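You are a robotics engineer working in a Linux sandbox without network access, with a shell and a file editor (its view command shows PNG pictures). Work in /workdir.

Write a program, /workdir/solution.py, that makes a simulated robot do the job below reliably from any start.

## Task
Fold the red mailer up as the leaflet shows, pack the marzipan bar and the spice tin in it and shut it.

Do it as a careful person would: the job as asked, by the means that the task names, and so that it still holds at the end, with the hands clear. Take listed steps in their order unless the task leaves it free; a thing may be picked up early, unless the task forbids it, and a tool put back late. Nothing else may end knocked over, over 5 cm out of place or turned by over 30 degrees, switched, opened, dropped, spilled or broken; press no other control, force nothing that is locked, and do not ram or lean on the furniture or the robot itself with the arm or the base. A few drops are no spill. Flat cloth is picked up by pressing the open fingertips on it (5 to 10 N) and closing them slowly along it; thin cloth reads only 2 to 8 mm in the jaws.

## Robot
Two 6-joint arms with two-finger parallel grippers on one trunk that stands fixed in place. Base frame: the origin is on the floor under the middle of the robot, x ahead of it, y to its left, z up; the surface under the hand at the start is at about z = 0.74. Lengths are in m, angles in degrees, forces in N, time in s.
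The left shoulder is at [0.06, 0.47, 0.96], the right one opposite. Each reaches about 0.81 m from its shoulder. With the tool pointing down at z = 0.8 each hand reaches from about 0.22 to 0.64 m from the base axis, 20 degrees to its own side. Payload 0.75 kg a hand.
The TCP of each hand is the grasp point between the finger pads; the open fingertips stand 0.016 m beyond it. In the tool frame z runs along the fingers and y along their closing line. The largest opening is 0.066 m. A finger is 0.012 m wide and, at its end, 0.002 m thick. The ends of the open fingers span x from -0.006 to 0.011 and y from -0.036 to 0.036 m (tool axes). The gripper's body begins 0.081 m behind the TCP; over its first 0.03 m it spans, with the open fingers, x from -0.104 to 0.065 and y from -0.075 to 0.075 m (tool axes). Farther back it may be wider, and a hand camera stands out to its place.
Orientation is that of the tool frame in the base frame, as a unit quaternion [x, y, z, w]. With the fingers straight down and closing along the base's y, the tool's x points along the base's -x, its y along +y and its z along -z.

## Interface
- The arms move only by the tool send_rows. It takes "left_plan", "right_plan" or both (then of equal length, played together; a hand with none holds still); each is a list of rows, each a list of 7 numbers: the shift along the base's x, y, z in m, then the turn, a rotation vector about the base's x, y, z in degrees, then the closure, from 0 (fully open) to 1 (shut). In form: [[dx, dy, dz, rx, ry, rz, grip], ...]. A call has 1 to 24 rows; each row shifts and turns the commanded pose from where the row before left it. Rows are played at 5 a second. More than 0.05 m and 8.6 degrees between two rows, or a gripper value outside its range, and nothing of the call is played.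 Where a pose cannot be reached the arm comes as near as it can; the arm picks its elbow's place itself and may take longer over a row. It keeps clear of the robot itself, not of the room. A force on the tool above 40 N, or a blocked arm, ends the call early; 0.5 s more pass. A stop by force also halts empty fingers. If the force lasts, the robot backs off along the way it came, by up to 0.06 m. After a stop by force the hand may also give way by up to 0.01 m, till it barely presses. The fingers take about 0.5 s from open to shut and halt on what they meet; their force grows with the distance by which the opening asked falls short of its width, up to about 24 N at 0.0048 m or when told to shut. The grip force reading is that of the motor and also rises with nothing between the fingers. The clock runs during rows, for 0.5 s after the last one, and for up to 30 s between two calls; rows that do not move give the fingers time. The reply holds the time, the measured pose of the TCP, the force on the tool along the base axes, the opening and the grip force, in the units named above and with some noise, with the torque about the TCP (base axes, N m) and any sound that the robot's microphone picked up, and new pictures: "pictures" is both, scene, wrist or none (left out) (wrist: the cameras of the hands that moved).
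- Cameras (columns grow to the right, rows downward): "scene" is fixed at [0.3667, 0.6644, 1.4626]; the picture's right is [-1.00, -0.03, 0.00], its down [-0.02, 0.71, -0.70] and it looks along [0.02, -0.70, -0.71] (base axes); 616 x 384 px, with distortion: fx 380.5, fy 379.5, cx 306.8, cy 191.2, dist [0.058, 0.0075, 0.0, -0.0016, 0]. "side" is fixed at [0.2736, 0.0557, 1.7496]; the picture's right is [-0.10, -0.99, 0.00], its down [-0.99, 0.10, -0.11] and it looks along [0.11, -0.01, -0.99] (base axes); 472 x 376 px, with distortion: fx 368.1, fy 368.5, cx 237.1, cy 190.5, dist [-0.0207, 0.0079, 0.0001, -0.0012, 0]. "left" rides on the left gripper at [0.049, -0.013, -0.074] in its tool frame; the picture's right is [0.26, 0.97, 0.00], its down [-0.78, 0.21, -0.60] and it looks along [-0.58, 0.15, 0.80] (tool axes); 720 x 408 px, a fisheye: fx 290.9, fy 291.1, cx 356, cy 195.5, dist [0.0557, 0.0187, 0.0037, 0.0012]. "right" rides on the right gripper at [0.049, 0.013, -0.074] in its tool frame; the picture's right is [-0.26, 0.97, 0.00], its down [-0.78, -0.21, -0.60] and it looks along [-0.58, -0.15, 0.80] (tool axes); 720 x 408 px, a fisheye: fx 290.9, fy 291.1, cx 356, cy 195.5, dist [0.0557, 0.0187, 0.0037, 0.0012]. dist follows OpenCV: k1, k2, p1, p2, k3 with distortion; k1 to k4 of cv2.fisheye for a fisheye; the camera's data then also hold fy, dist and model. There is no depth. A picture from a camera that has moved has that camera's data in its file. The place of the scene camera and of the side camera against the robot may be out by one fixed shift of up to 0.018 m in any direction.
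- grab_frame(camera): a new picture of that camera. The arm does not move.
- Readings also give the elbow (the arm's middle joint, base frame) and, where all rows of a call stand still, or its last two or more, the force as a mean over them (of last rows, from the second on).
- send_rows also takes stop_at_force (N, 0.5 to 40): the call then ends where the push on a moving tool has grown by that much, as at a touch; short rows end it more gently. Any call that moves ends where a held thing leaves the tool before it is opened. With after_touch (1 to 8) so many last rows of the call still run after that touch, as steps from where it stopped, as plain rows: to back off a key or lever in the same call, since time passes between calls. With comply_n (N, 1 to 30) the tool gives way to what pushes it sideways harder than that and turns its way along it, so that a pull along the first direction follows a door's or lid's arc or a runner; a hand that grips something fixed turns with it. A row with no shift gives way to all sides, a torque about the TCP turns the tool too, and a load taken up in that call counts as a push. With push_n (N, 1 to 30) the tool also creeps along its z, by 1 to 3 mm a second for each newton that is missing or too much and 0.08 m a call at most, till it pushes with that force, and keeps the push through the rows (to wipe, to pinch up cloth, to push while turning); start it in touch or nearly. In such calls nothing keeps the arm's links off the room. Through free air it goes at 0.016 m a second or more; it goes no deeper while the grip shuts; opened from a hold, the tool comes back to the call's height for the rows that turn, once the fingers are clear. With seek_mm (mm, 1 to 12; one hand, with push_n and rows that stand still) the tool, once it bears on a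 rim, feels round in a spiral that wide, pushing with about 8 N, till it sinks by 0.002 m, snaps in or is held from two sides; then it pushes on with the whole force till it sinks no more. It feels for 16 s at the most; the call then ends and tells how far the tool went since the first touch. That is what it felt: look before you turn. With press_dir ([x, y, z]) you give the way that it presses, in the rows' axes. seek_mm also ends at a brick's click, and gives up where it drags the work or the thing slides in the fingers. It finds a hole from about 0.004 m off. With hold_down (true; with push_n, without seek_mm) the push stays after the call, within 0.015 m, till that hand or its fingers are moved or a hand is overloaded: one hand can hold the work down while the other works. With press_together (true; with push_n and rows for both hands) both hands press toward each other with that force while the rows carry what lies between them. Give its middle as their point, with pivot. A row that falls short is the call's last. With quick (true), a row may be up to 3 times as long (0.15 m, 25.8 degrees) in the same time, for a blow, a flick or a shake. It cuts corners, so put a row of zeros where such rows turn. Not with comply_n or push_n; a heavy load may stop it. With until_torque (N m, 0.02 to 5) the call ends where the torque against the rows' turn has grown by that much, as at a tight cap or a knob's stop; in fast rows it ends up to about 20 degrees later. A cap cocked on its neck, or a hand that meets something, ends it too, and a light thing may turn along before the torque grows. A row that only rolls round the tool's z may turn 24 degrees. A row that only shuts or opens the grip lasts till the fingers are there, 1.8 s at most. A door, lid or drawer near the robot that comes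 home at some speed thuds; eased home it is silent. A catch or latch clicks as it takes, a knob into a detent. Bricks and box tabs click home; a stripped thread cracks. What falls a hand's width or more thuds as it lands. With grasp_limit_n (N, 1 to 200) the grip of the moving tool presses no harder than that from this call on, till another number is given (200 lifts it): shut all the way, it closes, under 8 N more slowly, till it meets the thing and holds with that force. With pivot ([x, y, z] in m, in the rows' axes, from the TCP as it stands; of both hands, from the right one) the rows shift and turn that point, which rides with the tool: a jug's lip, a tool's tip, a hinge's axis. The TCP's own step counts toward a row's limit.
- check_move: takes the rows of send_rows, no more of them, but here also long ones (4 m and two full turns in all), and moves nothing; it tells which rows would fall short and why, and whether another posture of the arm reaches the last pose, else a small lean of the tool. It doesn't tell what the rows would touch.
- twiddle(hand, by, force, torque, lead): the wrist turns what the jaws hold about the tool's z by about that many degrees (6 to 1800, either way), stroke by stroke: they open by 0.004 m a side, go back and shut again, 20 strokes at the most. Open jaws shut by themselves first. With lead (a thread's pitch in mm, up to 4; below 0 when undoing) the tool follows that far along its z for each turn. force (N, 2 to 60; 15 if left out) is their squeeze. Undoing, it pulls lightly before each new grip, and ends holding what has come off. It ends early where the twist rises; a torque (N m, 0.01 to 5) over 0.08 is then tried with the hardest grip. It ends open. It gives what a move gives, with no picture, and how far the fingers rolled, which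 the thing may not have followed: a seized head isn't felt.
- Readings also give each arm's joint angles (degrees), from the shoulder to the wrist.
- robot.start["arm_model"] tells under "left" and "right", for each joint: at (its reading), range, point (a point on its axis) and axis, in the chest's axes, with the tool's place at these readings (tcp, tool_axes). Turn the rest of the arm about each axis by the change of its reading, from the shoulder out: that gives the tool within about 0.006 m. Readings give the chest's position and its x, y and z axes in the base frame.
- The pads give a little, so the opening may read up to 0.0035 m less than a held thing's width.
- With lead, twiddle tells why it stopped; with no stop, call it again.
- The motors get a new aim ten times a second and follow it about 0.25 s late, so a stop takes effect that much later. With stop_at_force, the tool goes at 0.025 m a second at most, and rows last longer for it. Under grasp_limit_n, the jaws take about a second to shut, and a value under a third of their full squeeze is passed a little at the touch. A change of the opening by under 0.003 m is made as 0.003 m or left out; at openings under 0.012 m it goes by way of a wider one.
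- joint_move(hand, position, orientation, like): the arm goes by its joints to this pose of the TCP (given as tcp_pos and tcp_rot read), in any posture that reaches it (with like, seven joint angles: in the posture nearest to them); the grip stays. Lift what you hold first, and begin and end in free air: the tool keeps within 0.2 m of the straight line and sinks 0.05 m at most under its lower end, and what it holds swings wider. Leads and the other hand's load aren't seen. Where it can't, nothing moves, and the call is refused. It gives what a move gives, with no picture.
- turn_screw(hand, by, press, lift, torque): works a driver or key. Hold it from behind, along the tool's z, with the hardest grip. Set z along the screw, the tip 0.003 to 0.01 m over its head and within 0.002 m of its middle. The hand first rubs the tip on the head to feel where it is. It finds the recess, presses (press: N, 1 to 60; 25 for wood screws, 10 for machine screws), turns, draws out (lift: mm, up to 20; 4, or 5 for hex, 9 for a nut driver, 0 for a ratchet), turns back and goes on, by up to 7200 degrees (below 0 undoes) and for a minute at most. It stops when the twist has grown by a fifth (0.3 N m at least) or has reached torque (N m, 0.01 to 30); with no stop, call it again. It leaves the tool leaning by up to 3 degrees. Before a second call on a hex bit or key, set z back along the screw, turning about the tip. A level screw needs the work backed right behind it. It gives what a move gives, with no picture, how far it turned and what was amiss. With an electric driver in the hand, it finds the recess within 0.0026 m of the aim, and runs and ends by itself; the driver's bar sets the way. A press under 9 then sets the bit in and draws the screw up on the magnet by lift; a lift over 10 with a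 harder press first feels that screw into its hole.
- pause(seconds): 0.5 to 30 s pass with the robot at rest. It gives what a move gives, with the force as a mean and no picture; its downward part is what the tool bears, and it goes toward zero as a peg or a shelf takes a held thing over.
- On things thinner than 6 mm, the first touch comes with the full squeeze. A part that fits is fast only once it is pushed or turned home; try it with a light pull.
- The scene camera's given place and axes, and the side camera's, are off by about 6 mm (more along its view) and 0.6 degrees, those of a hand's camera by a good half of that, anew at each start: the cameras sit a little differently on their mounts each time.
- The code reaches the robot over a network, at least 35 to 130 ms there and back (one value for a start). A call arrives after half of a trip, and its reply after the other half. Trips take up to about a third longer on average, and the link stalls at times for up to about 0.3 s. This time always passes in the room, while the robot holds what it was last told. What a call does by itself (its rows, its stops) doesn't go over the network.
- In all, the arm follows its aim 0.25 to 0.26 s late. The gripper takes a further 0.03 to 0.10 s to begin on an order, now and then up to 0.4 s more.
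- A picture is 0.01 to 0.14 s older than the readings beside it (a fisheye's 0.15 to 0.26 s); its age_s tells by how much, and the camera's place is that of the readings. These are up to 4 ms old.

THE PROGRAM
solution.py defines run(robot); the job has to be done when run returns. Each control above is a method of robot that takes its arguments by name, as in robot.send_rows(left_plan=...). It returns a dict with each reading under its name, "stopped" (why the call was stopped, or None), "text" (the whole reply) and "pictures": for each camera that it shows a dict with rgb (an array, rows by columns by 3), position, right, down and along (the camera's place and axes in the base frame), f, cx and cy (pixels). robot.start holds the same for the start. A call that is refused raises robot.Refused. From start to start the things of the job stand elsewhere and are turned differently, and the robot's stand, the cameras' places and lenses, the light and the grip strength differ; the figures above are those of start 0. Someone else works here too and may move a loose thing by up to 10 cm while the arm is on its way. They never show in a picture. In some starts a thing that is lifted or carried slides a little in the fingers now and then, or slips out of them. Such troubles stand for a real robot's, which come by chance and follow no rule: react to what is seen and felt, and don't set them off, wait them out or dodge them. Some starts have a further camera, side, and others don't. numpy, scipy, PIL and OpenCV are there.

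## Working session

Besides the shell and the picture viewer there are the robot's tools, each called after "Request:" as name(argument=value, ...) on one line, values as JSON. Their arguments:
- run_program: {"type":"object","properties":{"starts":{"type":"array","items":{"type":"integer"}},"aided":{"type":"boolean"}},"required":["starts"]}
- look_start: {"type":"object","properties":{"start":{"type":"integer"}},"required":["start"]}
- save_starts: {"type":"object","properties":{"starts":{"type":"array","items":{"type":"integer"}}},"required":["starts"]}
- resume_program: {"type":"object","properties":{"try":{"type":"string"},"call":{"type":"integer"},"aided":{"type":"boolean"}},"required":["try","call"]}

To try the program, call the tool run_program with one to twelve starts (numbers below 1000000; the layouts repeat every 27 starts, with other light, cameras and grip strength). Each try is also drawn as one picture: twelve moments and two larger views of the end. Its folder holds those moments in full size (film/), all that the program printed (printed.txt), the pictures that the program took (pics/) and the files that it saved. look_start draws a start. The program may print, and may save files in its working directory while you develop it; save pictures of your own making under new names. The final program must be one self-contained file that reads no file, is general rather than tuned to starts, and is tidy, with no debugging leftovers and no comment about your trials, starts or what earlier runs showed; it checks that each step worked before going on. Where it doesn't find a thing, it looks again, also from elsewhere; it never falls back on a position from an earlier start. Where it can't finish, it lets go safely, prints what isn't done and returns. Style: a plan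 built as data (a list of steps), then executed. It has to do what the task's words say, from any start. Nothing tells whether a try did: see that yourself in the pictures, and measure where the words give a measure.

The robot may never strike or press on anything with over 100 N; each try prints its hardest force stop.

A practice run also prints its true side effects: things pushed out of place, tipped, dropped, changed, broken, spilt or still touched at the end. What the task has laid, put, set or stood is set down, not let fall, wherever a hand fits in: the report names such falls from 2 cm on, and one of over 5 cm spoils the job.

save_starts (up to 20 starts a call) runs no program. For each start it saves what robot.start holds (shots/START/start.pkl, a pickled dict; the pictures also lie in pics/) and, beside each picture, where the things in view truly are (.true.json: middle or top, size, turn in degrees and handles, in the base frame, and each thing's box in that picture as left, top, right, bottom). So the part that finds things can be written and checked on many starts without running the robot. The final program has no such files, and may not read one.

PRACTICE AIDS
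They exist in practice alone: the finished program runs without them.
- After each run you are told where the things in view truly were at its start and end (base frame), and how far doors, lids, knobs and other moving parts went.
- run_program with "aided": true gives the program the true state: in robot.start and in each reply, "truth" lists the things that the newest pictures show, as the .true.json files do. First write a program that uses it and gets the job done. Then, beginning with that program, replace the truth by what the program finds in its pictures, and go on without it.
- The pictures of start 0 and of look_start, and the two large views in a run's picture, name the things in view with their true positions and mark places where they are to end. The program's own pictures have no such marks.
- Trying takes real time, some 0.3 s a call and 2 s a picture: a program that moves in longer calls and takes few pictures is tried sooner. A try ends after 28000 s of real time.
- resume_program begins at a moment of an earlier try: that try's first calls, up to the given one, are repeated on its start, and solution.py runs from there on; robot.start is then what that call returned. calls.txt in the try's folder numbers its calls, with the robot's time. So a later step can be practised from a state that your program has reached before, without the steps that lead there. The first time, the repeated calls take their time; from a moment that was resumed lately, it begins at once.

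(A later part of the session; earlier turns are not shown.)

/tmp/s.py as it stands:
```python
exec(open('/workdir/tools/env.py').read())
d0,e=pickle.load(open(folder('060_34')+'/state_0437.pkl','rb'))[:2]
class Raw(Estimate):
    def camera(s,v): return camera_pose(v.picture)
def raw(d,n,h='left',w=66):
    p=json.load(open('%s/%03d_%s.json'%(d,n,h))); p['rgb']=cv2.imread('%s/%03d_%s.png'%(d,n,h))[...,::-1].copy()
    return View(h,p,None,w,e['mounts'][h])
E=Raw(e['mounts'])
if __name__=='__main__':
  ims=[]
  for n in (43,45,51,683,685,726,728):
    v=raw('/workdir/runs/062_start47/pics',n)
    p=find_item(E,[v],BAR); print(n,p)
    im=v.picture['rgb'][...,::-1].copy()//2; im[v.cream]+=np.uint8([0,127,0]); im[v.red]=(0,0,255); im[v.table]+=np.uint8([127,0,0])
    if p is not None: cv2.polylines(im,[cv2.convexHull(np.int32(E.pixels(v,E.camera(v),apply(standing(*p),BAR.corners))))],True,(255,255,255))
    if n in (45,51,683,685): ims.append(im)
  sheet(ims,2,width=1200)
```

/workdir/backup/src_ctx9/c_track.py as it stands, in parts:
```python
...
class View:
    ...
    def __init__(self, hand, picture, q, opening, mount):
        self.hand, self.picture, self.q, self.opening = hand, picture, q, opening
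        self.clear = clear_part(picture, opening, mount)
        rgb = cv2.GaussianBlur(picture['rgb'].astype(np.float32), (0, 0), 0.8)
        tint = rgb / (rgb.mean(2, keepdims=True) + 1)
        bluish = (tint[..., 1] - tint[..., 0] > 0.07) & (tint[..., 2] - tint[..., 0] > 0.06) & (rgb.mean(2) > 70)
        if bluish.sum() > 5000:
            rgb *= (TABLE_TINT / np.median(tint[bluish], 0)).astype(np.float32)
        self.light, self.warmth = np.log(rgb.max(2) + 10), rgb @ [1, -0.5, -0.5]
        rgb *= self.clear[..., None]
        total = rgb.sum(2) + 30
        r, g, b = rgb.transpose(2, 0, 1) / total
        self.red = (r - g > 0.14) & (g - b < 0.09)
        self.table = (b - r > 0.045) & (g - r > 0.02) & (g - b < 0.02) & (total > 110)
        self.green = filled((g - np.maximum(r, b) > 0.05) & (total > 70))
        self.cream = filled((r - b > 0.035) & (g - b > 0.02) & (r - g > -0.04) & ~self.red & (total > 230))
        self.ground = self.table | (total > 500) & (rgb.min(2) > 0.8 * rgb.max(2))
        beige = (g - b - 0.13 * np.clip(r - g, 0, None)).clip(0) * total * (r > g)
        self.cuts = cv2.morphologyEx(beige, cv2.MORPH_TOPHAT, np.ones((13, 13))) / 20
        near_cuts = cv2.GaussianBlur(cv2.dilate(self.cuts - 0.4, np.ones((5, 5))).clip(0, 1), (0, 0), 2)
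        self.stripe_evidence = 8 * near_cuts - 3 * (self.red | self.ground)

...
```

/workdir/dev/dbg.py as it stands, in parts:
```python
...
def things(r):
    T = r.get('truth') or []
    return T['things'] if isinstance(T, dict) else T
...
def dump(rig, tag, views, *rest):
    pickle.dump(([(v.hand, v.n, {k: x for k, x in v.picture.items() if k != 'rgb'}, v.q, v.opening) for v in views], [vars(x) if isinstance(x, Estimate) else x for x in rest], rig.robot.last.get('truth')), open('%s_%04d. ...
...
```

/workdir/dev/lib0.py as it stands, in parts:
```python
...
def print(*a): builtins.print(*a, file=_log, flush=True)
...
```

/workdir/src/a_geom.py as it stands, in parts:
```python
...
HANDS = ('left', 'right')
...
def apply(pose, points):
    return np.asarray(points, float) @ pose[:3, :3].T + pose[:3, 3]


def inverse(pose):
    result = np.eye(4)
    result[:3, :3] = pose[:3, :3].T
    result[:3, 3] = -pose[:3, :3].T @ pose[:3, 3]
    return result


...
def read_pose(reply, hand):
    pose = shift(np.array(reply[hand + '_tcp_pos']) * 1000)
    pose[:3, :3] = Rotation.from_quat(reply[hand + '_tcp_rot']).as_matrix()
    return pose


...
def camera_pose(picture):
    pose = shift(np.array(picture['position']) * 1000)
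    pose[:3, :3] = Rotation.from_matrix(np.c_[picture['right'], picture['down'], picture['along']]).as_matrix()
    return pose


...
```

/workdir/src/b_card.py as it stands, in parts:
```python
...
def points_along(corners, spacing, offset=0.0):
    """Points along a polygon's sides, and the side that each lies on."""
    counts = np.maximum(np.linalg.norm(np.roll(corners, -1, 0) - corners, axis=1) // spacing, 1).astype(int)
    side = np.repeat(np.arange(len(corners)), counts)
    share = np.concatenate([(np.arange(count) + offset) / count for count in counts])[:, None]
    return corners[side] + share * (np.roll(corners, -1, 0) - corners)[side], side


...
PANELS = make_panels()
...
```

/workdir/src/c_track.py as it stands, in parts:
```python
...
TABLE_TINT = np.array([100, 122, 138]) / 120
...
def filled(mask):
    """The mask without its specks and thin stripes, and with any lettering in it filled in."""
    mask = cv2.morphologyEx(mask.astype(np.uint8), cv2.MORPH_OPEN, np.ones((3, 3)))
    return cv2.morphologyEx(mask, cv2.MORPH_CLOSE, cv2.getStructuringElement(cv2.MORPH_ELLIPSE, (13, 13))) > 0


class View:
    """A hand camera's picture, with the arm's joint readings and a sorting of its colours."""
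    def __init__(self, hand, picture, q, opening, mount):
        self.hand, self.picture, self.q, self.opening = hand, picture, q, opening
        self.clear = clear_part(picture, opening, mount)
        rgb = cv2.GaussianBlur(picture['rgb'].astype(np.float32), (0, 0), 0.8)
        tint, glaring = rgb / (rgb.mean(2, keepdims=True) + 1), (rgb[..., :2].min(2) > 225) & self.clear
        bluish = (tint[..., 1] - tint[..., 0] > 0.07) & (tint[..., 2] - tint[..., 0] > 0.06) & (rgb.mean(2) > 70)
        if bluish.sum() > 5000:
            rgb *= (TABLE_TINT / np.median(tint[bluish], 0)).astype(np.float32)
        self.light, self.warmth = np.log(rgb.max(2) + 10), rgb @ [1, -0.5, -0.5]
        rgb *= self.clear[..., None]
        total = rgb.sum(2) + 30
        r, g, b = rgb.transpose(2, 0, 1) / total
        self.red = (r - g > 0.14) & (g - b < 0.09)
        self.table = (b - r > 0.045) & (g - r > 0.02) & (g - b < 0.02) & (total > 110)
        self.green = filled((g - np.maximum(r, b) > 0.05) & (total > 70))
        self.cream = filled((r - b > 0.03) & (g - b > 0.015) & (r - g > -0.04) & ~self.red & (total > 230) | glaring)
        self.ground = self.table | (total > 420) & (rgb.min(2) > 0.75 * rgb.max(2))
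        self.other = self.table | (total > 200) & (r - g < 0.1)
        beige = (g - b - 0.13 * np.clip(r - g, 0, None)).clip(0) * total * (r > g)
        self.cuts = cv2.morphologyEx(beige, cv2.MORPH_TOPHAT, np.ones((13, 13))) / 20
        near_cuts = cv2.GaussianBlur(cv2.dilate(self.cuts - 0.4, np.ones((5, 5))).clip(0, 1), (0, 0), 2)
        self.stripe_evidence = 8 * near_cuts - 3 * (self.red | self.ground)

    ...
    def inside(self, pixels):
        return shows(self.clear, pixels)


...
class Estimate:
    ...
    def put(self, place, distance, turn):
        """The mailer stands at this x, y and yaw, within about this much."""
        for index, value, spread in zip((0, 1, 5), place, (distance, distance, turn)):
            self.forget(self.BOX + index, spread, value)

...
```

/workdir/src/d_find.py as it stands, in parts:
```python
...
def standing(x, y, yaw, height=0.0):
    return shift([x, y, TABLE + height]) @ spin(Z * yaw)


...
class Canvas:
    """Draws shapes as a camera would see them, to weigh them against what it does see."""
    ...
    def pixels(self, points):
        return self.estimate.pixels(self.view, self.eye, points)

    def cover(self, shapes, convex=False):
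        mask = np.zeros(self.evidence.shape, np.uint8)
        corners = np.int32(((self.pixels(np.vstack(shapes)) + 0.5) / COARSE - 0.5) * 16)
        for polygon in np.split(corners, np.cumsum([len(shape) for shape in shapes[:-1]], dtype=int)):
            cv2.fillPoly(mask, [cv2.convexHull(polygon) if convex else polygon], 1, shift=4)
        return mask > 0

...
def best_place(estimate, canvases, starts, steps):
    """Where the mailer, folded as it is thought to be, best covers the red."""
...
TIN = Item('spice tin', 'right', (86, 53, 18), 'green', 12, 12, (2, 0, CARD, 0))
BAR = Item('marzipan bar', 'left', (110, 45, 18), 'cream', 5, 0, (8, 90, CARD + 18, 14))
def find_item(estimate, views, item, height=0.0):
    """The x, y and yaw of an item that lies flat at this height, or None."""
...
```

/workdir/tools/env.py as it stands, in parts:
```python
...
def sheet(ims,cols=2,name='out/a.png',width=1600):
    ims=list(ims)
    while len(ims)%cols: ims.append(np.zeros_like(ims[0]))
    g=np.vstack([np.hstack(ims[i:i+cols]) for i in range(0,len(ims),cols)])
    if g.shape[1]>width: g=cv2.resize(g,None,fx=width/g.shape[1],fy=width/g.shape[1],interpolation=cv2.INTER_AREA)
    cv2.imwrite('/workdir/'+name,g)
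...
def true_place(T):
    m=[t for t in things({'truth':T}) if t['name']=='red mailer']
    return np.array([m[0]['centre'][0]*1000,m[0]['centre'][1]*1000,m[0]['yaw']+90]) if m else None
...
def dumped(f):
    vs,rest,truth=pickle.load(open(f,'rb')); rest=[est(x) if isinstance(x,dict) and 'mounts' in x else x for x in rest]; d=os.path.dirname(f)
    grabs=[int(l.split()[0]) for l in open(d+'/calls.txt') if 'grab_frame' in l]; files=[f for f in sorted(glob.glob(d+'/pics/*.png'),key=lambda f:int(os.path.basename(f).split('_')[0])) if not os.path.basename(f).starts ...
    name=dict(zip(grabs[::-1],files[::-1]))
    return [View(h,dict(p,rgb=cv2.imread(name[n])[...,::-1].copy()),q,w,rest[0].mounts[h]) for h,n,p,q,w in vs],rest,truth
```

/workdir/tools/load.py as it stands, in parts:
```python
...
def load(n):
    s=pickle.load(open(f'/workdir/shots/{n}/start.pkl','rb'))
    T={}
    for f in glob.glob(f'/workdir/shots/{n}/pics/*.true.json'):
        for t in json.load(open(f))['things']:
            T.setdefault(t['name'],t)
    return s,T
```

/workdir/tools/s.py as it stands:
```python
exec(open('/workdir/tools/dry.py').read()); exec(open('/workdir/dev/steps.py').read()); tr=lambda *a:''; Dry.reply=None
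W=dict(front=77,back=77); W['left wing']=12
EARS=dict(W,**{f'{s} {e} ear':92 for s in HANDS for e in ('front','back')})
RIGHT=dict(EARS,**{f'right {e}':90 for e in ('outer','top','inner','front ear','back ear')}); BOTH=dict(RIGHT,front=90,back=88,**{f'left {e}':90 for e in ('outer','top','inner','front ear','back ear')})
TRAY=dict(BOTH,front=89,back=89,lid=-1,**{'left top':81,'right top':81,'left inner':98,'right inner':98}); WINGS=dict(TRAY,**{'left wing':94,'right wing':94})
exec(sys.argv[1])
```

View /workdir/out/a.png

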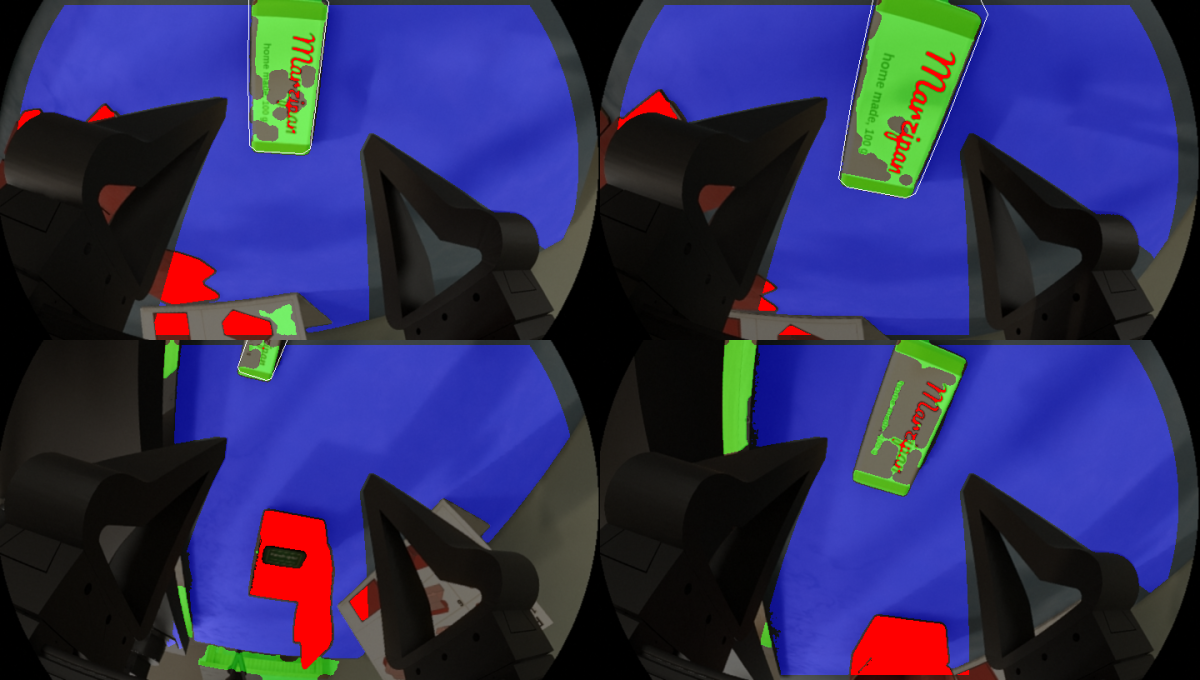

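```bash
cd /workdir; cat tools/items.py | cut -c1-220; cat > /tmp/c.py <<'E'
__name__='x'; exec(open('/tmp/s.py').read())
def balanced(v):
    rgb=cv2.GaussianBlur(v.picture['rgb'].astype(np.float32),(0,0),.8); raw_=rgb.copy(); tint=rgb/(rgb.mean(2,keepdims=True)+1)
    bl=(tint[...,1]-tint[...,0]>.07)&(tint[...,2]-tint[...,0]>.06)&(rgb.mean(2)>70); g=np.ones(3)
    if bl.sum()>5000: g=TABLE_TINT/np.median(tint[bl],0)
    return raw_,rgb*g,g
v=raw('/workdir/runs/062_start47/pics',685); a,b,g=balanced(v)
for y,x in ((60,370),(140,340),(100,345),(200,380),(100,500)): c=b[y,x]; print(a[y,x],c,g,(c-c[2])/(c.sum()+30))
rows={}
for f in sorted(glob.glob('/workdir/runs/0[56]*/item_*.pkl')):
    try: views,(E,name,h),T=dumped(f)
    except Exception as x: continue
    t=[t for t in things({'truth':T}) if t['name']==name]
    if name!=BAR.name or not t or h or t[0]['tilt']>3: continue
    p=[*np.array(t[0]['centre'][:2])*1000,t[0]['yaw']]
    v=views[-1]; pts=np.array([[x,y,18] for x in range(-38,39,4) for y in range(-18,19,3)]); U=E.pixels(v,E.camera(v),apply(standing(*p),pts)); ok=v.inside(U)
    if ok.sum()<60: continue
    a,b,g=balanced(v); U=np.int32(U[ok]); c=b[U[:,1],U[:,0]]; keep=c.sum(1)>np.median(c.sum(1)); c=np.median(c[keep],0); tab=np.median(b[v.table],0)
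    rows.setdefault(f.split('/')[-2],[]).append(((c[0]-c[2])/(c.sum()+30),(c[1]-c[2])/(c.sum()+30),c.sum(),c.sum()/tab.sum(),v.cream[U[:,1],U[:,0]].mean()))
for k,r in rows.items():
    r=np.array(r); print(k,len(r),'r-b %.3f g-b %.3f tot %.0f-%.0f ratio %.1f cream %.2f'%(r[:,0].min(),r[:,1].min(),r[:,2].min(),r[:,2].max(),r[:,3].min(),r[:,4].min()))
E
python3 /tmp/c.py
```

```text
# items.py GLOB: find_item on all dumped item pictures
exec(open('/workdir/tools/env.py').read())
for d in sorted(sum((glob.glob('/workdir/runs/'+g+'*') for g in sys.argv[1:]),[])):
    known={}; H=iter(history(d.split('/')[-1].replace('start',''))); n0=-1; out=[]
    for f in sorted(glob.glob(d+'/item_*.pkl')):
        n=int(f[-8:-4])
        for h in H:
            known.update({t['name']:t for t in things(h[7])})
            if h[0]>=n-1: break
        vs,(E,name,height),T=dumped(f); known.update({t['name']:t for t in things({'truth':T})}); t=known[name]; item=TIN if name==TIN.name else BAR
        p=find_item(E,vs,item,height)
        if p is None: out.append('%d%s:NONE'%(n,name[0])); continue
        e=p-[t['centre'][0]*1000,t['centre'][1]*1000,t['yaw']]; e[2]=(e[2]+90)%180-90; out.append('%d%s:%.0f,%.0f,%.0f'%(n,name[0],*e))
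    print(d[-11:],' '.join(out),flush=True)
[221.7 211.2 178.1] [201.7 209.9 197.9] [0.9 1.0 1.1] [0.0 0.0 0.0]
[220.2 212.3 180.6] [200.4 211.1 200.8] [0.9 1.0 1.1] [-0.0 0.0 0.0]
[168.9 151.0 121.2] [153.7 150.1 134.7] [0.9 1.0 1.1] [0.0 0.0 0.0]
[101.1 114.2 116.4] [92.0 113.6 129.3] [0.9 1.0 1.1] [-0.1 -0.0 0.0]
[88.0 102.3 105.7] [80.1 101.7 117.5] [0.9 1.0 1.1] [-0.1 -0.0 0.0]
052_start10 4 r-b 0.065 g-b 0.048 tot 581-636 ratio 1.7 cream 0.99
052_start11 4 r-b 0.051 g-b 0.043 tot 552-669 ratio 1.7 cream 0.97
052_start12 4 r-b 0.048 g-b 0.038 tot 587-640 ratio 1.7 cream 0.97
052_start13 10 r-b -0.005 g-b 0.024 tot 680-720 ratio 1.6 cream 1.00
052_start14 10 r-b 0.018 g-b 0.028 tot 612-672 ratio 1.9 cream 0.49
052_start9 4 r-b 0.050 g-b 0.046 tot 541-618 ratio 1.7 cream 1.00
055_start13 11 r-b -0.006 g-b 0.023 tot 675-720 ratio 1.6 cream 1.00
055_start14 10 r-b 0.018 g-b 0.028 tot 612-698 ratio 1.9 cream 0.53
055_start15 8 r-b 0.030 g-b 0.032 tot 633-712 ratio 1.6 cream 0.89
055_start16 7 r-b 0.031 g-b 0.034 tot 629-709 ratio 1.7 cream 0.77
055_start17 4 r-b 0.058 g-b 0.045 tot 527-563 ratio 1.7 cream 1.00
055_start18 10 r-b 0.057 g-b 0.044 tot 573-623 ratio 1.7 cream 0.92
056_start13 4 r-b -0.024 g-b 0.005 tot 677-733 ratio 1.6 cream 1.00
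056_start14 4 r-b 0.019 g-b 0.028 tot 646-667 ratio 1.8 cream 0.87
056_start15 4 r-b 0.029 g-b 0.032 tot 643-690 ratio 1.7 cream 0.91
056_start17 4 r-b 0.059 g-b 0.045 tot 520-577 ratio 1.7 cream 1.00
056_start18 4 r-b 0.057 g-b 0.045 tot 596-639 ratio 1.7 cream 0.93
056_start19 4 r-b 0.062 g-b 0.046 tot 584-620 ratio 1.8 cream 0.98
056_start21 4 r-b 0.004 g-b 0.020 tot 704-739 ratio 1.6 cream 1.00
056_start22 4 r-b 0.061 g-b 0.044 tot 602-636 ratio 1.7 cream 1.00
057_start19 4 r-b 0.062 g-b 0.047 tot 561-657 ratio 1.8 cream 0.99
057_start21 6 r-b 0.004 g-b 0.023 tot 673-731 ratio 1.6 cream 0.97
057_start22 4 r-b 0.060 g-b 0.044 tot 596-637 ratio 1.7 cream 1.00
057_start23 4 r-b 0.053 g-b 0.044 tot 588-646 ratio 1.7 cream 1.00
057_start24 7 r-b 0.052 g-b 0.043 tot 610-672 ratio 1.7 cream 0.92
057_start25 13 r-b -0.021 g-b -0.006 tot 647-750 ratio 1.6 cream 0.98
057_start26 4 r-b 0.039 g-b 0.035 tot 664-709 ratio 1.8 cream 0.94
057_start27 4 r-b 0.066 g-b 0.048 tot 527-546 ratio 1.8 cream 0.92
057_start28 4 r-b 0.054 g-b 0.040 tot 605-637 ratio 1.8 cream 0.85
057_start29 7 r-b 0.004 g-b 0.018 tot 658-738 ratio 1.7 cream 0.86
059_start22 3 r-b 0.059 g-b 0.043 tot 607-630 ratio 1.8 cream 1.00
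060_start30 7 r-b 0.061 g-b 0.047 tot 560-652 ratio 1.8 cream 0.93
060_start31 7 r-b 0.055 g-b 0.045 tot 481-542 ratio 1.7 cream 0.92
060_start32 7 r-b 0.051 g-b 0.044 tot 554-618 ratio 1.7 cream 0.92
060_start33 14 r-b 0.057 g-b 0.045 tot 570-709 ratio 1.7 cream 0.99
060_start34 9 r-b -0.006 g-b 0.001 tot 730-751 ratio 1.5 cream 0.82
060_start35 7 r-b -0.003 g-b 0.021 tot 643-735 ratio 1.6 cream 0.69
060_start36 6 r-b 0.015 g-b 0.033 tot 644-716 ratio 1.6 cream 0.97
060_start37 7 r-b 0.060 g-b 0.048 tot 556-634 ratio 1.7 cream 1.00
060_start38 7 r-b 0.054 g-b 0.045 tot 502-565 ratio 1.7 cream 1.00
060_start39 7 r-b -0.023 g-b 0.007 tot 692-742 ratio 1.6 cream 0.92
060_start40 7 r-b 0.052 g-b 0.043 tot 558-648 ratio 1.5 cream 0.96
060_start41 7 r-b 0.058 g-b 0.045 tot 550-620 ratio 1.8 cream 0.94
061_start33 3 r-b 0.058 g-b 0.045 tot 615-699 ratio 1.8 cream 0.99
```

```bash
cd /workdir; python3 tools/items.py 057 060 > out/items_old.txt; python3 - <<'E'
def sub(f,a,b,n=1):
    s=open(f).read(); assert s.count(a)==n,(f,a,s.count(a)); open(f,'w').write(s.replace(a,b))
sub('src/c_track.py',"        tint, glaring = rgb / (rgb.mean(2, keepdims=True) + 1), (rgb[..., :2].min(2) > 225) & self.clear\n","        tint = rgb / (rgb.mean(2, keepdims=True) + 1)\n")
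sub('src/c_track.py',"""        self.cream = filled((r - b > 0.03) & (g - b > 0.015) & (r - g > -0.04) & ~self.red & (total > 230) | glaring)
""","""        washed_out = (total > 590) & (b - r < 0.035)
        self.cream = filled((r - b > 0.03) & (g - b > 0.015) & (r - g > -0.04) & ~self.red & (total > 230) | washed_out)
""")
E
awk 'length>120{print FILENAME": "FNR}' src/*.py; python3 tools/items.py 057 060 > out/items_new.txt; diff out/items_old.txt out/items_new.txt | grep '^[<>]' | sed -E 's/ [0-9]+s:[^ ]*//g' | cut -c1-200; python3 /tmp/s.py; cat tools/load.py
```

```text
< 057_start19 36m:2,6,-4 38m:-3,4,1 43m:-0,2,0 55m:-0,3,1
< 057_start21 33m:0,-4,3 35m:-0,-2,0 38m:-1,-1,4 41m:-1,-3,-0 46m:-1,-3,0 57m:-2,-2,0
> 057_start19 36m:2,6,-4 38m:-4,4,0 43m:-0,2,0 55m:-0,3,1
> 057_start21 33m:0,-4,3 35m:-0,-2,0 38m:-1,-1,4 41m:-2,-3,0 46m:-1,-3,0 57m:-2,-2,1
< 057_start25 36m:2,-3,0 38m:1,-2,1 43m:2,-2,4 46m:0,-2,-1 48m:2,-2,1 57m:1,-2,-1 591m:2,0,2 593m:4,0,-0 596m:3,-2,-1 621m:5,-2,0 623m:2,1,1 647m:4,-4,3 649m:2,-2,1 652m:2,2,0 665m:0,0,0
< 057_start26 37m:1,-3,-1 39m:0,-5,-2 42m:0,-4,-1 52m:1,-4,-0
> 057_start25 36m:2,-3,0 38m:2,-2,-2 43m:2,-2,4 46m:0,-2,-1 48m:2,-2,1 57m:1,-0,0 591m:2,0,2 593m:4,0,-0 596m:3,-2,-1 621m:5,-3,0 623m:2,1,1 647m:4,-4,3 649m:2,-2,1 652m:3,0,1 665m:0,0,0
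> 057_start26 37m:1,-3,-2 39m:0,-5,-2 42m:0,-4,-1 52m:1,-4,-0
< 057_start28 36m:8,-1,0 38m:5,-0,2 41m:6,-1,0 51m:8,3,1
< 057_start29 39m:0,1,2 41m:3,1,-0 46m:4,0,0 55m:3,-1,1 616m:2,1,3 618m:4,1,1 621m:3,0,1 635m:4,-0,0
> 057_start28 36m:8,-1,0 38m:6,-1,1 41m:6,-1,0 51m:8,3,1
> 057_start29 39m:1,-1,-1 41m:2,0,0 46m:4,0,0 55m:3,-1,1 616m:2,1,3 618m:3,-0,-0 621m:3,0,1 635m:4,-0,0
< 060_start34 38m:9,-3,-2 40m:8,-3,0 42m:9,-3,-2 45m:7,-3,-1 48m:9,-3,-1 58m:9,-2,-1 614m:12,0,-5 616m:10,-1,-1 621m:10,1,0 636m:6,-2,0
< 060_start35 37m:2,-5,-1 39m:5,-5,0 43m:2,-6,-0 55m:4,-3,-1 566m:8,-1,-7 568m:5,-2,-1 573m:5,-1,0 588m:0,-4,0
< 060_start36 34m:3,0,-0 36m:1,1,1 40m:2,2,2 52m:0,1,-2 607m:0,3,1 609m:2,2,-0 614m:2,1,-0 629m:0,1,3
> 060_start34 38m:9,-3,-2 40m:8,-3,0 42m:8,-3,-2 45m:7,-3,-1 48m:9,-3,-1 58m:8,-2,-1 614m:8,0,0 616m:10,-1,-1 621m:10,1,0 636m:6,-2,0
> 060_start35 37m:4,-5,-1 39m:5,-5,0 43m:4,-6,0 55m:4,-3,-1 566m:8,-1,-7 568m:5,-2,-1 573m:5,-1,0 588m:0,-4,0
> 060_start36 34m:3,0,-0 36m:1,1,1 40m:1,2,1 52m:0,1,-1 607m:0,3,1 609m:2,2,-0 614m:2,1,-0 629m:0,1,3
< 060_start39 33m:-0,-4,0 35m:-2,-4,-1 38m:-2,-4,0 50m:-0,-2,1 584m:-3,-1,6 586m:-0,-1,-0 589m:-0,0,1 604m:-4,0,2
> 060_start39 33m:-4,-5,0 35m:-2,-4,1 38m:-2,-4,0 50m:-2,-2,0 584m:-3,-1,6 586m:-0,-1,-0 589m:-0,0,1 604m:-4,0,2
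43 [404.0 390.2 -39.4]
45 [397.0 393.0 -36.8]
51 [396.5 390.7 -37.1]
683 [309.5 374.5 84.8]
685 [300.0 376.5 89.2]
726 [302.0 374.5 96.8]
728 [300.0 375.3 89.7]
import pickle, json, glob, numpy as np
def load(n):
    s=pickle.load(open(f'/workdir/shots/{n}/start.pkl','rb'))
    T={}
    for f in glob.glob(f'/workdir/shots/{n}/pics/*.true.json'):
        for t in json.load(open(f))['things']:
            T.setdefault(t['name'],t)
    return s,T
```

Request:
save_starts(starts=[1000,1001,1002,1003,1004,1005,1006,1007,1008,1009,1010,1011,1012,1013,1014,1015,1016,1017,1018,1019])

```text
shots/1000: start.pkl, pics/000_scene.true.json, pics/000_right.true.json, pics/000_left.true.json, pics/000_side.true.json
shots/1001: start.pkl, pics/000_scene.true.json, pics/000_right.true.json, pics/000_left.true.json, pics/000_side.true.json
shots/1002: start.pkl, pics/000_scene.true.json, pics/000_right.true.json, pics/000_left.true.json, pics/000_side.true.json
shots/1003: start.pkl, pics/000_scene.true.json, pics/000_right.true.json, pics/000_left.true.json, pics/000_side.true.json
shots/1004: start.pkl, pics/000_scene.true.json, pics/000_right.true.json, pics/000_left.true.json, pics/000_side.true.json
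shots/1005: start.pkl, pics/000_scene.true.json, pics/000_right.true.json, pics/000_left.true.json, pics/000_side.true.json
shots/1006: start.pkl, pics/000_scene.true.json, pics/000_right.true.json, pics/000_left.true.json, pics/000_side.true.json
shots/1007: start.pkl, pics/000_scene.true.json, pics/000_right.true.json, pics/000_left.true.json, pics/000_side.true.json
shots/1008: start.pkl, pics/000_scene.true.json, pics/000_right.true.json, pics/000_left.true.json, pics/000_side.true.json
shots/1009: start.pkl, pics/000_scene.true.json, pics/000_right.true.json, pics/000_left.true.json, pics/000_side.true.json
shots/1010: start.pkl, pics/000_scene.true.json, pics/000_right.true.json, pics/000_left.true.json, pics/000_side.true.json
shots/1011: start.pkl, pics/000_scene.true.json, pics/000_right.true.json, pics/000_left.true.json, pics/000_side.true.json
shots/1012: start.pkl, pics/000_scene.true.json, pics/000_right.true.json, pics/000_left.true.json, pics/000_side.true.json
shots/1013: start.pkl, pics/000_scene.true.json, pics/000_right.true.json, pics/000_left.true.json, pics/000_side.true.json
shots/1014: start.pkl, pics/000_scene.true.json, pics/000_right.true.json, pics/000_left.true.json, pics/000_side.true.json
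shots/1015: start.pkl, pics/000_scene.true.json, pics/000_right.true.json, pics/000_left.true.json, pics/000_side.true.json
shots/1016: start.pkl, pics/000_scene.true.json, pics/000_right.true.json, pics/000_left.true.json, pics/000_side.true.json
shots/1017: start.pkl, pics/000_scene.true.json, pics/000_right.true.json, pics/000_left.true.json, pics/000_side.true.json
shots/1018: start.pkl, pics/000_scene.true.json, pics/000_right.true.json, pics/000_left.true.json, pics/000_side.true.json
shots/1019: start.pkl, pics/000_scene.true.json, pics/000_right.true.json, pics/000_left.true.json, pics/000_side.true.json
```

Request:
save_starts(starts=[1020,1021,1022,1023,1024,1025,1026,1027,1028,1029,1030,1031,1032,1033,1034,1035,1036,1037,1038,1039])

```text
shots/1020: start.pkl, pics/000_scene.true.json, pics/000_right.true.json, pics/000_left.true.json, pics/000_side.true.json
shots/1021: start.pkl, pics/000_scene.true.json, pics/000_right.true.json, pics/000_left.true.json, pics/000_side.true.json
shots/1022: start.pkl, pics/000_scene.true.json, pics/000_right.true.json, pics/000_left.true.json, pics/000_side.true.json
shots/1023: start.pkl, pics/000_scene.true.json, pics/000_right.true.json, pics/000_left.true.json, pics/000_side.true.json
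shots/1024: start.pkl, pics/000_scene.true.json, pics/000_right.true.json, pics/000_left.true.json, pics/000_side.true.json
shots/1025: start.pkl, pics/000_scene.true.json, pics/000_right.true.json, pics/000_left.true.json, pics/000_side.true.json
shots/1026: start.pkl, pics/000_scene.true.json, pics/000_right.true.json, pics/000_left.true.json, pics/000_side.true.json
shots/1027: start.pkl, pics/000_scene.true.json, pics/000_right.true.json, pics/000_left.true.json, pics/000_side.true.json
shots/1028: start.pkl, pics/000_scene.true.json, pics/000_right.true.json, pics/000_left.true.json, pics/000_side.true.json
shots/1029: start.pkl, pics/000_scene.true.json, pics/000_right.true.json, pics/000_left.true.json, pics/000_side.true.json
shots/1030: start.pkl, pics/000_scene.true.json, pics/000_right.true.json, pics/000_left.true.json, pics/000_side.true.json
shots/1031: start.pkl, pics/000_scene.true.json, pics/000_right.true.json, pics/000_left.true.json, pics/000_side.true.json
shots/1032: start.pkl, pics/000_scene.true.json, pics/000_right.true.json, pics/000_left.true.json, pics/000_side.true.json
shots/1033: start.pkl, pics/000_scene.true.json, pics/000_right.true.json, pics/000_left.true.json, pics/000_side.true.json
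shots/1034: start.pkl, pics/000_scene.true.json, pics/000_right.true.json, pics/000_left.true.json, pics/000_side.true.json
shots/1035: start.pkl, pics/000_scene.true.json, pics/000_right.true.json, pics/000_left.true.json, pics/000_side.true.json
shots/1036: start.pkl, pics/000_scene.true.json, pics/000_right.true.json, pics/000_left.true.json, pics/000_side.true.json
shots/1037: start.pkl, pics/000_scene.true.json, pics/000_right.true.json, pics/000_left.true.json, pics/000_side.true.json
shots/1038: start.pkl, pics/000_scene.true.json, pics/000_right.true.json, pics/000_left.true.json, pics/000_side.true.json
shots/1039: start.pkl, pics/000_scene.true.json, pics/000_right.true.json, pics/000_left.true.json, pics/000_side.true.json
```

Request:
save_starts(starts=[1040,1041,1042,1043,1044,1045,1046,1047,1048,1049,1050,1051,1052,1053,1054,1055,1056,1057,1058,1059])

```text
shots/1040: start.pkl, pics/000_scene.true.json, pics/000_right.true.json, pics/000_left.true.json, pics/000_side.true.json
shots/1041: start.pkl, pics/000_scene.true.json, pics/000_right.true.json, pics/000_left.true.json, pics/000_side.true.json
shots/1042: start.pkl, pics/000_scene.true.json, pics/000_right.true.json, pics/000_left.true.json, pics/000_side.true.json
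shots/1043: start.pkl, pics/000_scene.true.json, pics/000_right.true.json, pics/000_left.true.json, pics/000_side.true.json
shots/1044: start.pkl, pics/000_scene.true.json, pics/000_right.true.json, pics/000_left.true.json, pics/000_side.true.json
shots/1045: start.pkl, pics/000_scene.true.json, pics/000_right.true.json, pics/000_left.true.json, pics/000_side.true.json
shots/1046: start.pkl, pics/000_scene.true.json, pics/000_right.true.json, pics/000_left.true.json, pics/000_side.true.json
shots/1047: start.pkl, pics/000_scene.true.json, pics/000_right.true.json, pics/000_left.true.json, pics/000_side.true.json
shots/1048: start.pkl, pics/000_scene.true.json, pics/000_right.true.json, pics/000_left.true.json, pics/000_side.true.json
shots/1049: start.pkl, pics/000_scene.true.json, pics/000_right.true.json, pics/000_left.true.json, pics/000_side.true.json
shots/1050: start.pkl, pics/000_scene.true.json, pics/000_right.true.json, pics/000_left.true.json, pics/000_side.true.json
shots/1051: start.pkl, pics/000_scene.true.json, pics/000_right.true.json, pics/000_left.true.json, pics/000_side.true.json
shots/1052: start.pkl, pics/000_scene.true.json, pics/000_right.true.json, pics/000_left.true.json, pics/000_side.true.json
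shots/1053: start.pkl, pics/000_scene.true.json, pics/000_right.true.json, pics/000_left.true.json, pics/000_side.true.json
shots/1054: start.pkl, pics/000_scene.true.json, pics/000_right.true.json, pics/000_left.true.json, pics/000_side.true.json
shots/1055: start.pkl, pics/000_scene.true.json, pics/000_right.true.json, pics/000_left.true.json, pics/000_side.true.json
shots/1056: start.pkl, pics/000_scene.true.json, pics/000_right.true.json, pics/000_left.true.json, pics/000_side.true.json
shots/1057: start.pkl, pics/000_scene.true.json, pics/000_right.true.json, pics/000_left.true.json, pics/000_side.true.json
shots/1058: start.pkl, pics/000_scene.true.json, pics/000_right.true.json, pics/000_left.true.json, pics/000_side.true.json
shots/1059: start.pkl, pics/000_scene.true.json, pics/000_right.true.json, pics/000_left.true.json, pics/000_side.true.json
```

Request:
save_starts(starts=[1060,1061,1062,1063,1064,1065,1066,1067,1068,1069,1070,1071,1072,1073,1074,1075,1076,1077,1078,1079])

```text
shots/1060: start.pkl, pics/000_scene.true.json, pics/000_right.true.json, pics/000_left.true.json, pics/000_side.true.json
shots/1061: start.pkl, pics/000_scene.true.json, pics/000_right.true.json, pics/000_left.true.json, pics/000_side.true.json
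shots/1062: start.pkl, pics/000_scene.true.json, pics/000_right.true.json, pics/000_left.true.json, pics/000_side.true.json
shots/1063: start.pkl, pics/000_scene.true.json, pics/000_right.true.json, pics/000_left.true.json, pics/000_side.true.json
shots/1064: start.pkl, pics/000_scene.true.json, pics/000_right.true.json, pics/000_left.true.json, pics/000_side.true.json
shots/1065: start.pkl, pics/000_scene.true.json, pics/000_right.true.json, pics/000_left.true.json, pics/000_side.true.json
shots/1066: start.pkl, pics/000_scene.true.json, pics/000_right.true.json, pics/000_left.true.json, pics/000_side.true.json
shots/1067: start.pkl, pics/000_scene.true.json, pics/000_right.true.json, pics/000_left.true.json, pics/000_side.true.json
shots/1068: start.pkl, pics/000_scene.true.json, pics/000_right.true.json, pics/000_left.true.json, pics/000_side.true.json
shots/1069: start.pkl, pics/000_scene.true.json, pics/000_right.true.json, pics/000_left.true.json, pics/000_side.true.json
shots/1070: start.pkl, pics/000_scene.true.json, pics/000_right.true.json, pics/000_left.true.json, pics/000_side.true.json
shots/1071: start.pkl, pics/000_scene.true.json, pics/000_right.true.json, pics/000_left.true.json, pics/000_side.true.json
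shots/1072: start.pkl, pics/000_scene.true.json, pics/000_right.true.json, pics/000_left.true.json, pics/000_side.true.json
shots/1073: start.pkl, pics/000_scene.true.json, pics/000_right.true.json, pics/000_left.true.json, pics/000_side.true.json
shots/1074: start.pkl, pics/000_scene.true.json, pics/000_right.true.json, pics/000_left.true.json, pics/000_side.true.json
shots/1075: start.pkl, pics/000_scene.true.json, pics/000_right.true.json, pics/000_left.true.json, pics/000_side.true.json
shots/1076: start.pkl, pics/000_scene.true.json, pics/000_right.true.json, pics/000_left.true.json, pics/000_side.true.json
shots/1077: start.pkl, pics/000_scene.true.json, pics/000_right.true.json, pics/000_left.true.json, pics/000_side.true.json
shots/1078: start.pkl, pics/000_scene.true.json, pics/000_right.true.json, pics/000_left.true.json, pics/000_side.true.json
shots/1079: start.pkl, pics/000_scene.true.json, pics/000_right.true.json, pics/000_left.true.json, pics/000_side.true.json
```

```bash
cd /workdir; cat > tools/light.py <<'E'
# colour classes on the saved start pictures
exec(open('/workdir/tools/env.py').read())
class Raw(Estimate):
    def camera(s,v): return camera_pose(v.picture)
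rows=[]
for n in [*range(27),*range(1000,1080)]:
    s,T=load(n); mounts={h:inverse(read_pose(s,h))@camera_pose(s['pictures'][h]) for h in HANDS}; E=Raw(mounts)
    m=T['red mailer']; E.put([m['centre'][0]*1000,m['centre'][1]*1000,m['yaw']+90],1,1)
    for h in HANDS:
        v=View(h,s['pictures'][h],None,66,mounts[h]); c=Canvas(E,v,v.red,v.other); rgb=v.picture['rgb']
        pl=best_place(E,[c],[E.place],(16,8,4)); shapes=[apply(standing(*pl),PANELS[k].shape) for k in PANELS]
        big=lambda m: cv2.resize(m.astype(np.uint8),(720,408),interpolation=cv2.INTER_NEAREST)
        cov=big(c.cover(shapes)); inner=(cv2.erode(cov,np.ones((21,21)))>0)&v.clear
        tab=big(c.cover([points_along(np.array([[240,-450,740],[580,-450,740],[580,450,740],[240,450,740.]]),20)[0]]))
        its=np.zeros_like(cov); r={}
        for it in (TIN,BAR):
            t=T[it.name]; p=[t['centre'][0]*1000,t['centre'][1]*1000,t['yaw']]; mk=big(c.cover([apply(standing(*p),it.corners)],True)); its|=mk
            U=c.pixels(apply(standing(*p),it.corners))
            if v.inside(U).all() and (U>3).all() and (U<[716,404]).all():
                f=find_item(E,[v],it)
                if f is None: r[it.name[0]]=(0,0)
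                else:
                    mk=(cv2.erode(big(c.cover([apply(standing(*f),it.corners)],True)),np.ones((5,5)))>0)&v.clear; r[it.name[0]]=(getattr(v,it.colour)[mk].mean(),np.hypot(*(f-p)[:2]))
        outer=(tab>0)&(cv2.dilate(cov|its,np.ones((41,41)))==0)&v.clear
        rows.append((n,h,np.median(rgb[outer],0),np.median(rgb[inner],0) if inner.any() else np.zeros(3),v.red[inner].mean() if inner.any() else 1,v.table[outer].mean(),v.cream[outer].mean(),v.green[outer].mean(),r))
pickle.dump(rows,open('/workdir/out/light.pkl','wb'))
def show(r): print('  ',r[0],r[1],r[2],r[3],'red %.2f table %.2f cream %.2f green %.2f'%r[4:8],{k:np.round(x,2).tolist() for k,x in r[8].items()})
for name,key in (('red',lambda r:r[4]),('table',lambda r:r[5]),('false',lambda r:-r[6]-r[7]),('dark',lambda r:r[2].sum()),('bright',lambda r:-r[2].sum()),('tin',lambda r:r[8].get('s',(9,))[0]),('bar',lambda r:r[8].get('m',(9,))[0])):
    print(name); [show(r) for r in sorted(rows,key=key)[:4]]
print(sum('s' in r[8] for r in rows),sum('m' in r[8] for r in rows))
E
python3 tools/light.py
```

```text
red
   1013 right [98.0 125.0 142.0] [178.0 78.0 68.0] red 0.92 table 0.93 cream 0.00 green 0.00 {'s': [0.9, 27.36]}
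   1011 left [101.0 119.0 125.0] [165.0 63.0 47.0] red 0.94 table 0.98 cream 0.00 green 0.00 {}
   1064 right [101.0 125.0 140.0] [160.0 65.0 55.0] red 0.95 table 0.97 cream 0.00 green 0.00 {'s': [0.95, 7.05]}
   1018 right [108.0 130.0 144.0] [186.0 75.0 63.0] red 0.95 table 0.92 cream 0.00 green 0.00 {'s': [0.96, 30.41]}
table
   1068 right [120.0 144.0 158.0] [187.0 79.0 67.0] red 0.97 table 0.90 cream 0.00 green 0.00 {'m': [0.67, 17.72]}
   1018 right [108.0 130.0 144.0] [186.0 75.0 63.0] red 0.95 table 0.92 cream 0.00 green 0.00 {'s': [0.96, 30.41]}
   10 left [96.0 118.0 134.0] [167.0 68.0 59.0] red 0.98 table 0.92 cream 0.00 green 0.00 {}
   1041 left [114.0 137.0 151.0] [189.0 82.0 71.0] red 0.99 table 0.93 cream 0.00 green 0.00 {}
false
   1025 left [103.0 140.0 167.0] [175.0 81.0 74.0] red 1.00 table 0.98 cream 0.01 green 0.00 {}
   1052 left [138.0 164.0 181.0] [208.0 94.0 82.0] red 0.99 table 0.96 cream 0.01 green 0.00 {}
   26 left [109.0 132.0 145.0] [189.0 80.0 66.0] red 1.00 table 0.99 cream 0.01 green 0.00 {'m': [0.98, 37.86]}
   1070 right [121.0 140.0 152.0] [196.0 78.0 63.0] red 0.99 table 0.98 cream 0.00 green 0.00 {}
dark
   1050 left [69.0 83.0 85.0] [109.0 41.0 29.0] red 0.97 table 0.97 cream 0.00 green 0.00 {}
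   1002 left [70.0 89.0 100.0] [123.0 49.0 41.0] red 0.98 table 0.99 cream 0.00 green 0.00 {'m': [0.95, 13.17]}
   1042 right [78.0 97.0 107.0] [164.0 69.0 56.0] red 1.00 table 0.99 cream 0.00 green 0.00 {'s': [0.97, 26.55]}
   1018 left [76.0 101.0 115.0] [132.0 56.0 47.0] red 0.99 table 1.00 cream 0.00 green 0.00 {}
bright
   1041 right [175.0 204.0 226.0] [254.0 118.0 103.0] red 0.99 table 1.00 cream 0.00 green 0.00 {}
   5 left [146.0 171.0 179.0] [231.0 104.0 85.0] red 0.99 table 1.00 cream 0.00 green 0.00 {}
   25 right [147.0 169.0 179.0] [215.0 95.0 77.0] red 0.99 table 0.99 cream 0.00 green 0.00 {'s': [0.98, 21.58]}
   1052 left [138.0 164.0 181.0] [208.0 94.0 82.0] red 0.99 table 0.96 cream 0.01 green 0.00 {}
tin
   0 left [101.0 117.0 128.0] [169.0 67.0 55.0] red 0.99 table 1.00 cream 0.00 green 0.00 {'s': [0, 0], 'm': [0.99, 24.33]}
   11 right [107.0 131.0 148.0] [167.0 68.0 58.0] red 0.99 table 1.00 cream 0.00 green 0.00 {'s': [0, 0]}
   13 right [130.0 151.0 160.0] [217.0 95.0 77.0] red 0.96 table 1.00 cream 0.00 green 0.00 {'s': [0, 0]}
   20 left [109.0 129.0 145.0] [186.0 78.0 68.0] red 0.99 table 0.99 cream 0.00 green 0.00 {'s': [0, 0]}
bar
   1068 right [120.0 144.0 158.0] [187.0 79.0 67.0] red 0.97 table 0.90 cream 0.00 green 0.00 {'m': [0.67, 17.72]}
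   1011 right [96.0 116.0 124.0] [163.0 67.0 51.0] red 0.99 table 1.00 cream 0.00 green 0.00 {'m': [0.9, 20.81]}
   1008 right [95.0 116.0 136.0] [154.0 61.0 55.0] red 0.99 table 0.99 cream 0.00 green 0.00 {'m': [0.91, 32.93]}
   16 left [114.0 139.0 156.0] [192.0 85.0 74.0] red 0.99 table 0.99 cream 0.00 green 0.00 {'s': [0.98, 66.12], 'm': [0.92, 45.28]}
58 51
```

```bash
cd /workdir; cat > /tmp/v.py <<'E'
exec(open('/workdir/tools/env.py').read())
rows=pickle.load(open('/workdir/out/light.pkl','rb'))
bad=[r for r in rows if r[8].get('s',(9,))[0]<0.8]; print([(r[0],r[1][0],round(float(r[8]['s'][0]),2)) for r in bad])
ims=[]
for r in bad[:8]:
    s,T=load(r[0]); h=r[1]; v=View(h,s['pictures'][h],None,66,inverse(read_pose(s,h))@camera_pose(s['pictures'][h]))
    im=v.picture['rgb'][...,::-1].copy(); cs,_=cv2.findContours(v.green.astype(np.uint8),cv2.RETR_LIST,cv2.CHAIN_APPROX_NONE); cv2.drawContours(im,cs,-1,(255,0,255),1); ims.append(im)
sheet(ims,4,width=1500)
E
python3 /tmp/v.py
```

```text
[(0, 'l', 0.0), (11, 'r', 0.0), (13, 'r', 0.0), (20, 'l', 0.0), (22, 'l', 0.0), (1000, 'l', 0.0), (1027, 'l', 0.0), (1048, 'l', 0.0), (1049, 'l', 0.0), (1060, 'l', 0.7), (1061, 'l', 0.0), (1075, 'l', 0.0)]
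```

View /workdir/out/a.png

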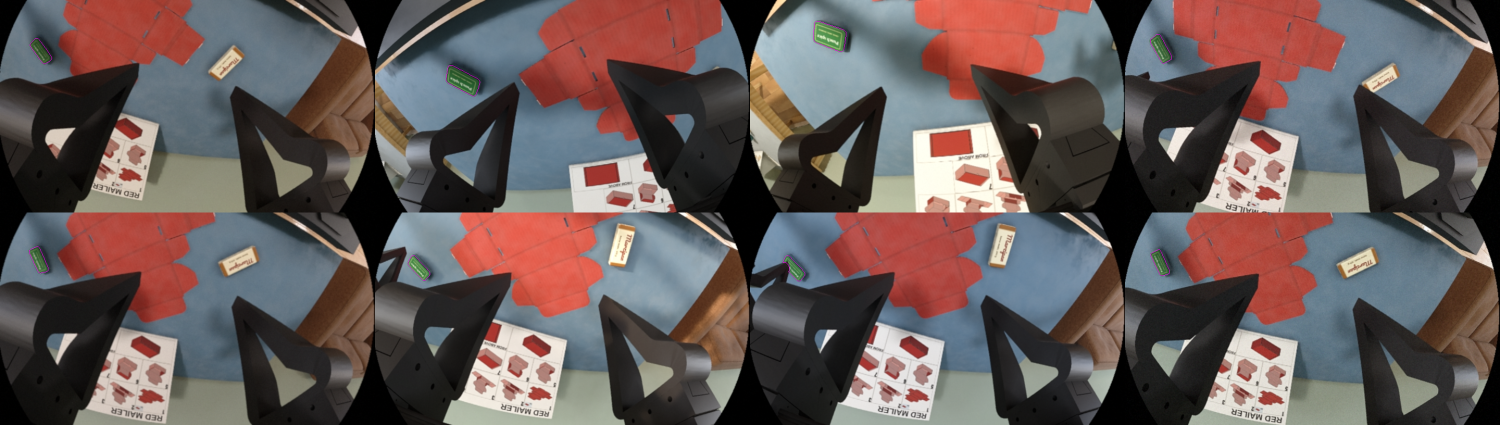

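```bash
cd /workdir; grep -h "AMISS" runs/05[2-9]_*/log.txt runs/06*/log.txt | grep -i "slip\|hold\|tin\|bar" | sort | uniq -c; grep -l "left the tool" runs/0[56]*/log.txt | wc -l; for f in runs/05[2-9]_*/log.txt runs/060*/log.txt; do awk -v f=$f '/^STEP/{s=$2} /left the tool/ && (s==1||s==2||s==15||s==16){print f,s,$0}' $f; done | cut -c1-160; grep -H "^    held" runs/05[5-9]*/log.txt runs/060*/log.txt | awk '{gsub(/[\[\]]/,""); if ($6>6||$6<-6||$8>8||$8<2||$10>3||$10<-3) print}' | cut -c1-140
```

```text
      2   AMISS ["the finger slips off the wing's edge"]
      2   AMISS ['the fingers have lost their hold']
     22   AMISS ['the marzipan bar is not where it was']
13
runs/055_start15/log.txt 1    TEXT 24 stopped in row 21 (right hand): the held thing left the tool; the commanded pose is now the measured one
runs/055_start15/log.txt 1   AMISS ['a move was cut short (stopped in row 21 (right hand): the held thing left the tool; the commanded pose is now the measured 
runs/057_start25/log.txt 16    TEXT 600 stopped in row 7 (left hand): the held thing left the tool; the commanded pose is now the measured one
runs/057_start24/log.txt:    held 743 w 44.6 -15.0 0.0 8.0 0.0 0.0 0.0 err -0.7 21.2 -6.9 44
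runs/060_start31/log.txt:    held 541 w 52.5 3.0 0.0 9.5 0.0 0.0 0.0 err -6.9 3.3 -1.5 0
runs/060_start34/log.txt:    held 30 w 52.4 1.5 0.0 9.5 0.0 0.7 0.0 err 1.2 -0.8 1.3 1
runs/060_start35/log.txt:    held 29 w 52.6 -3.0 0.0 9.5 0.0 -0.7 0.0 err -4.2 -2.5 0.1 2
```

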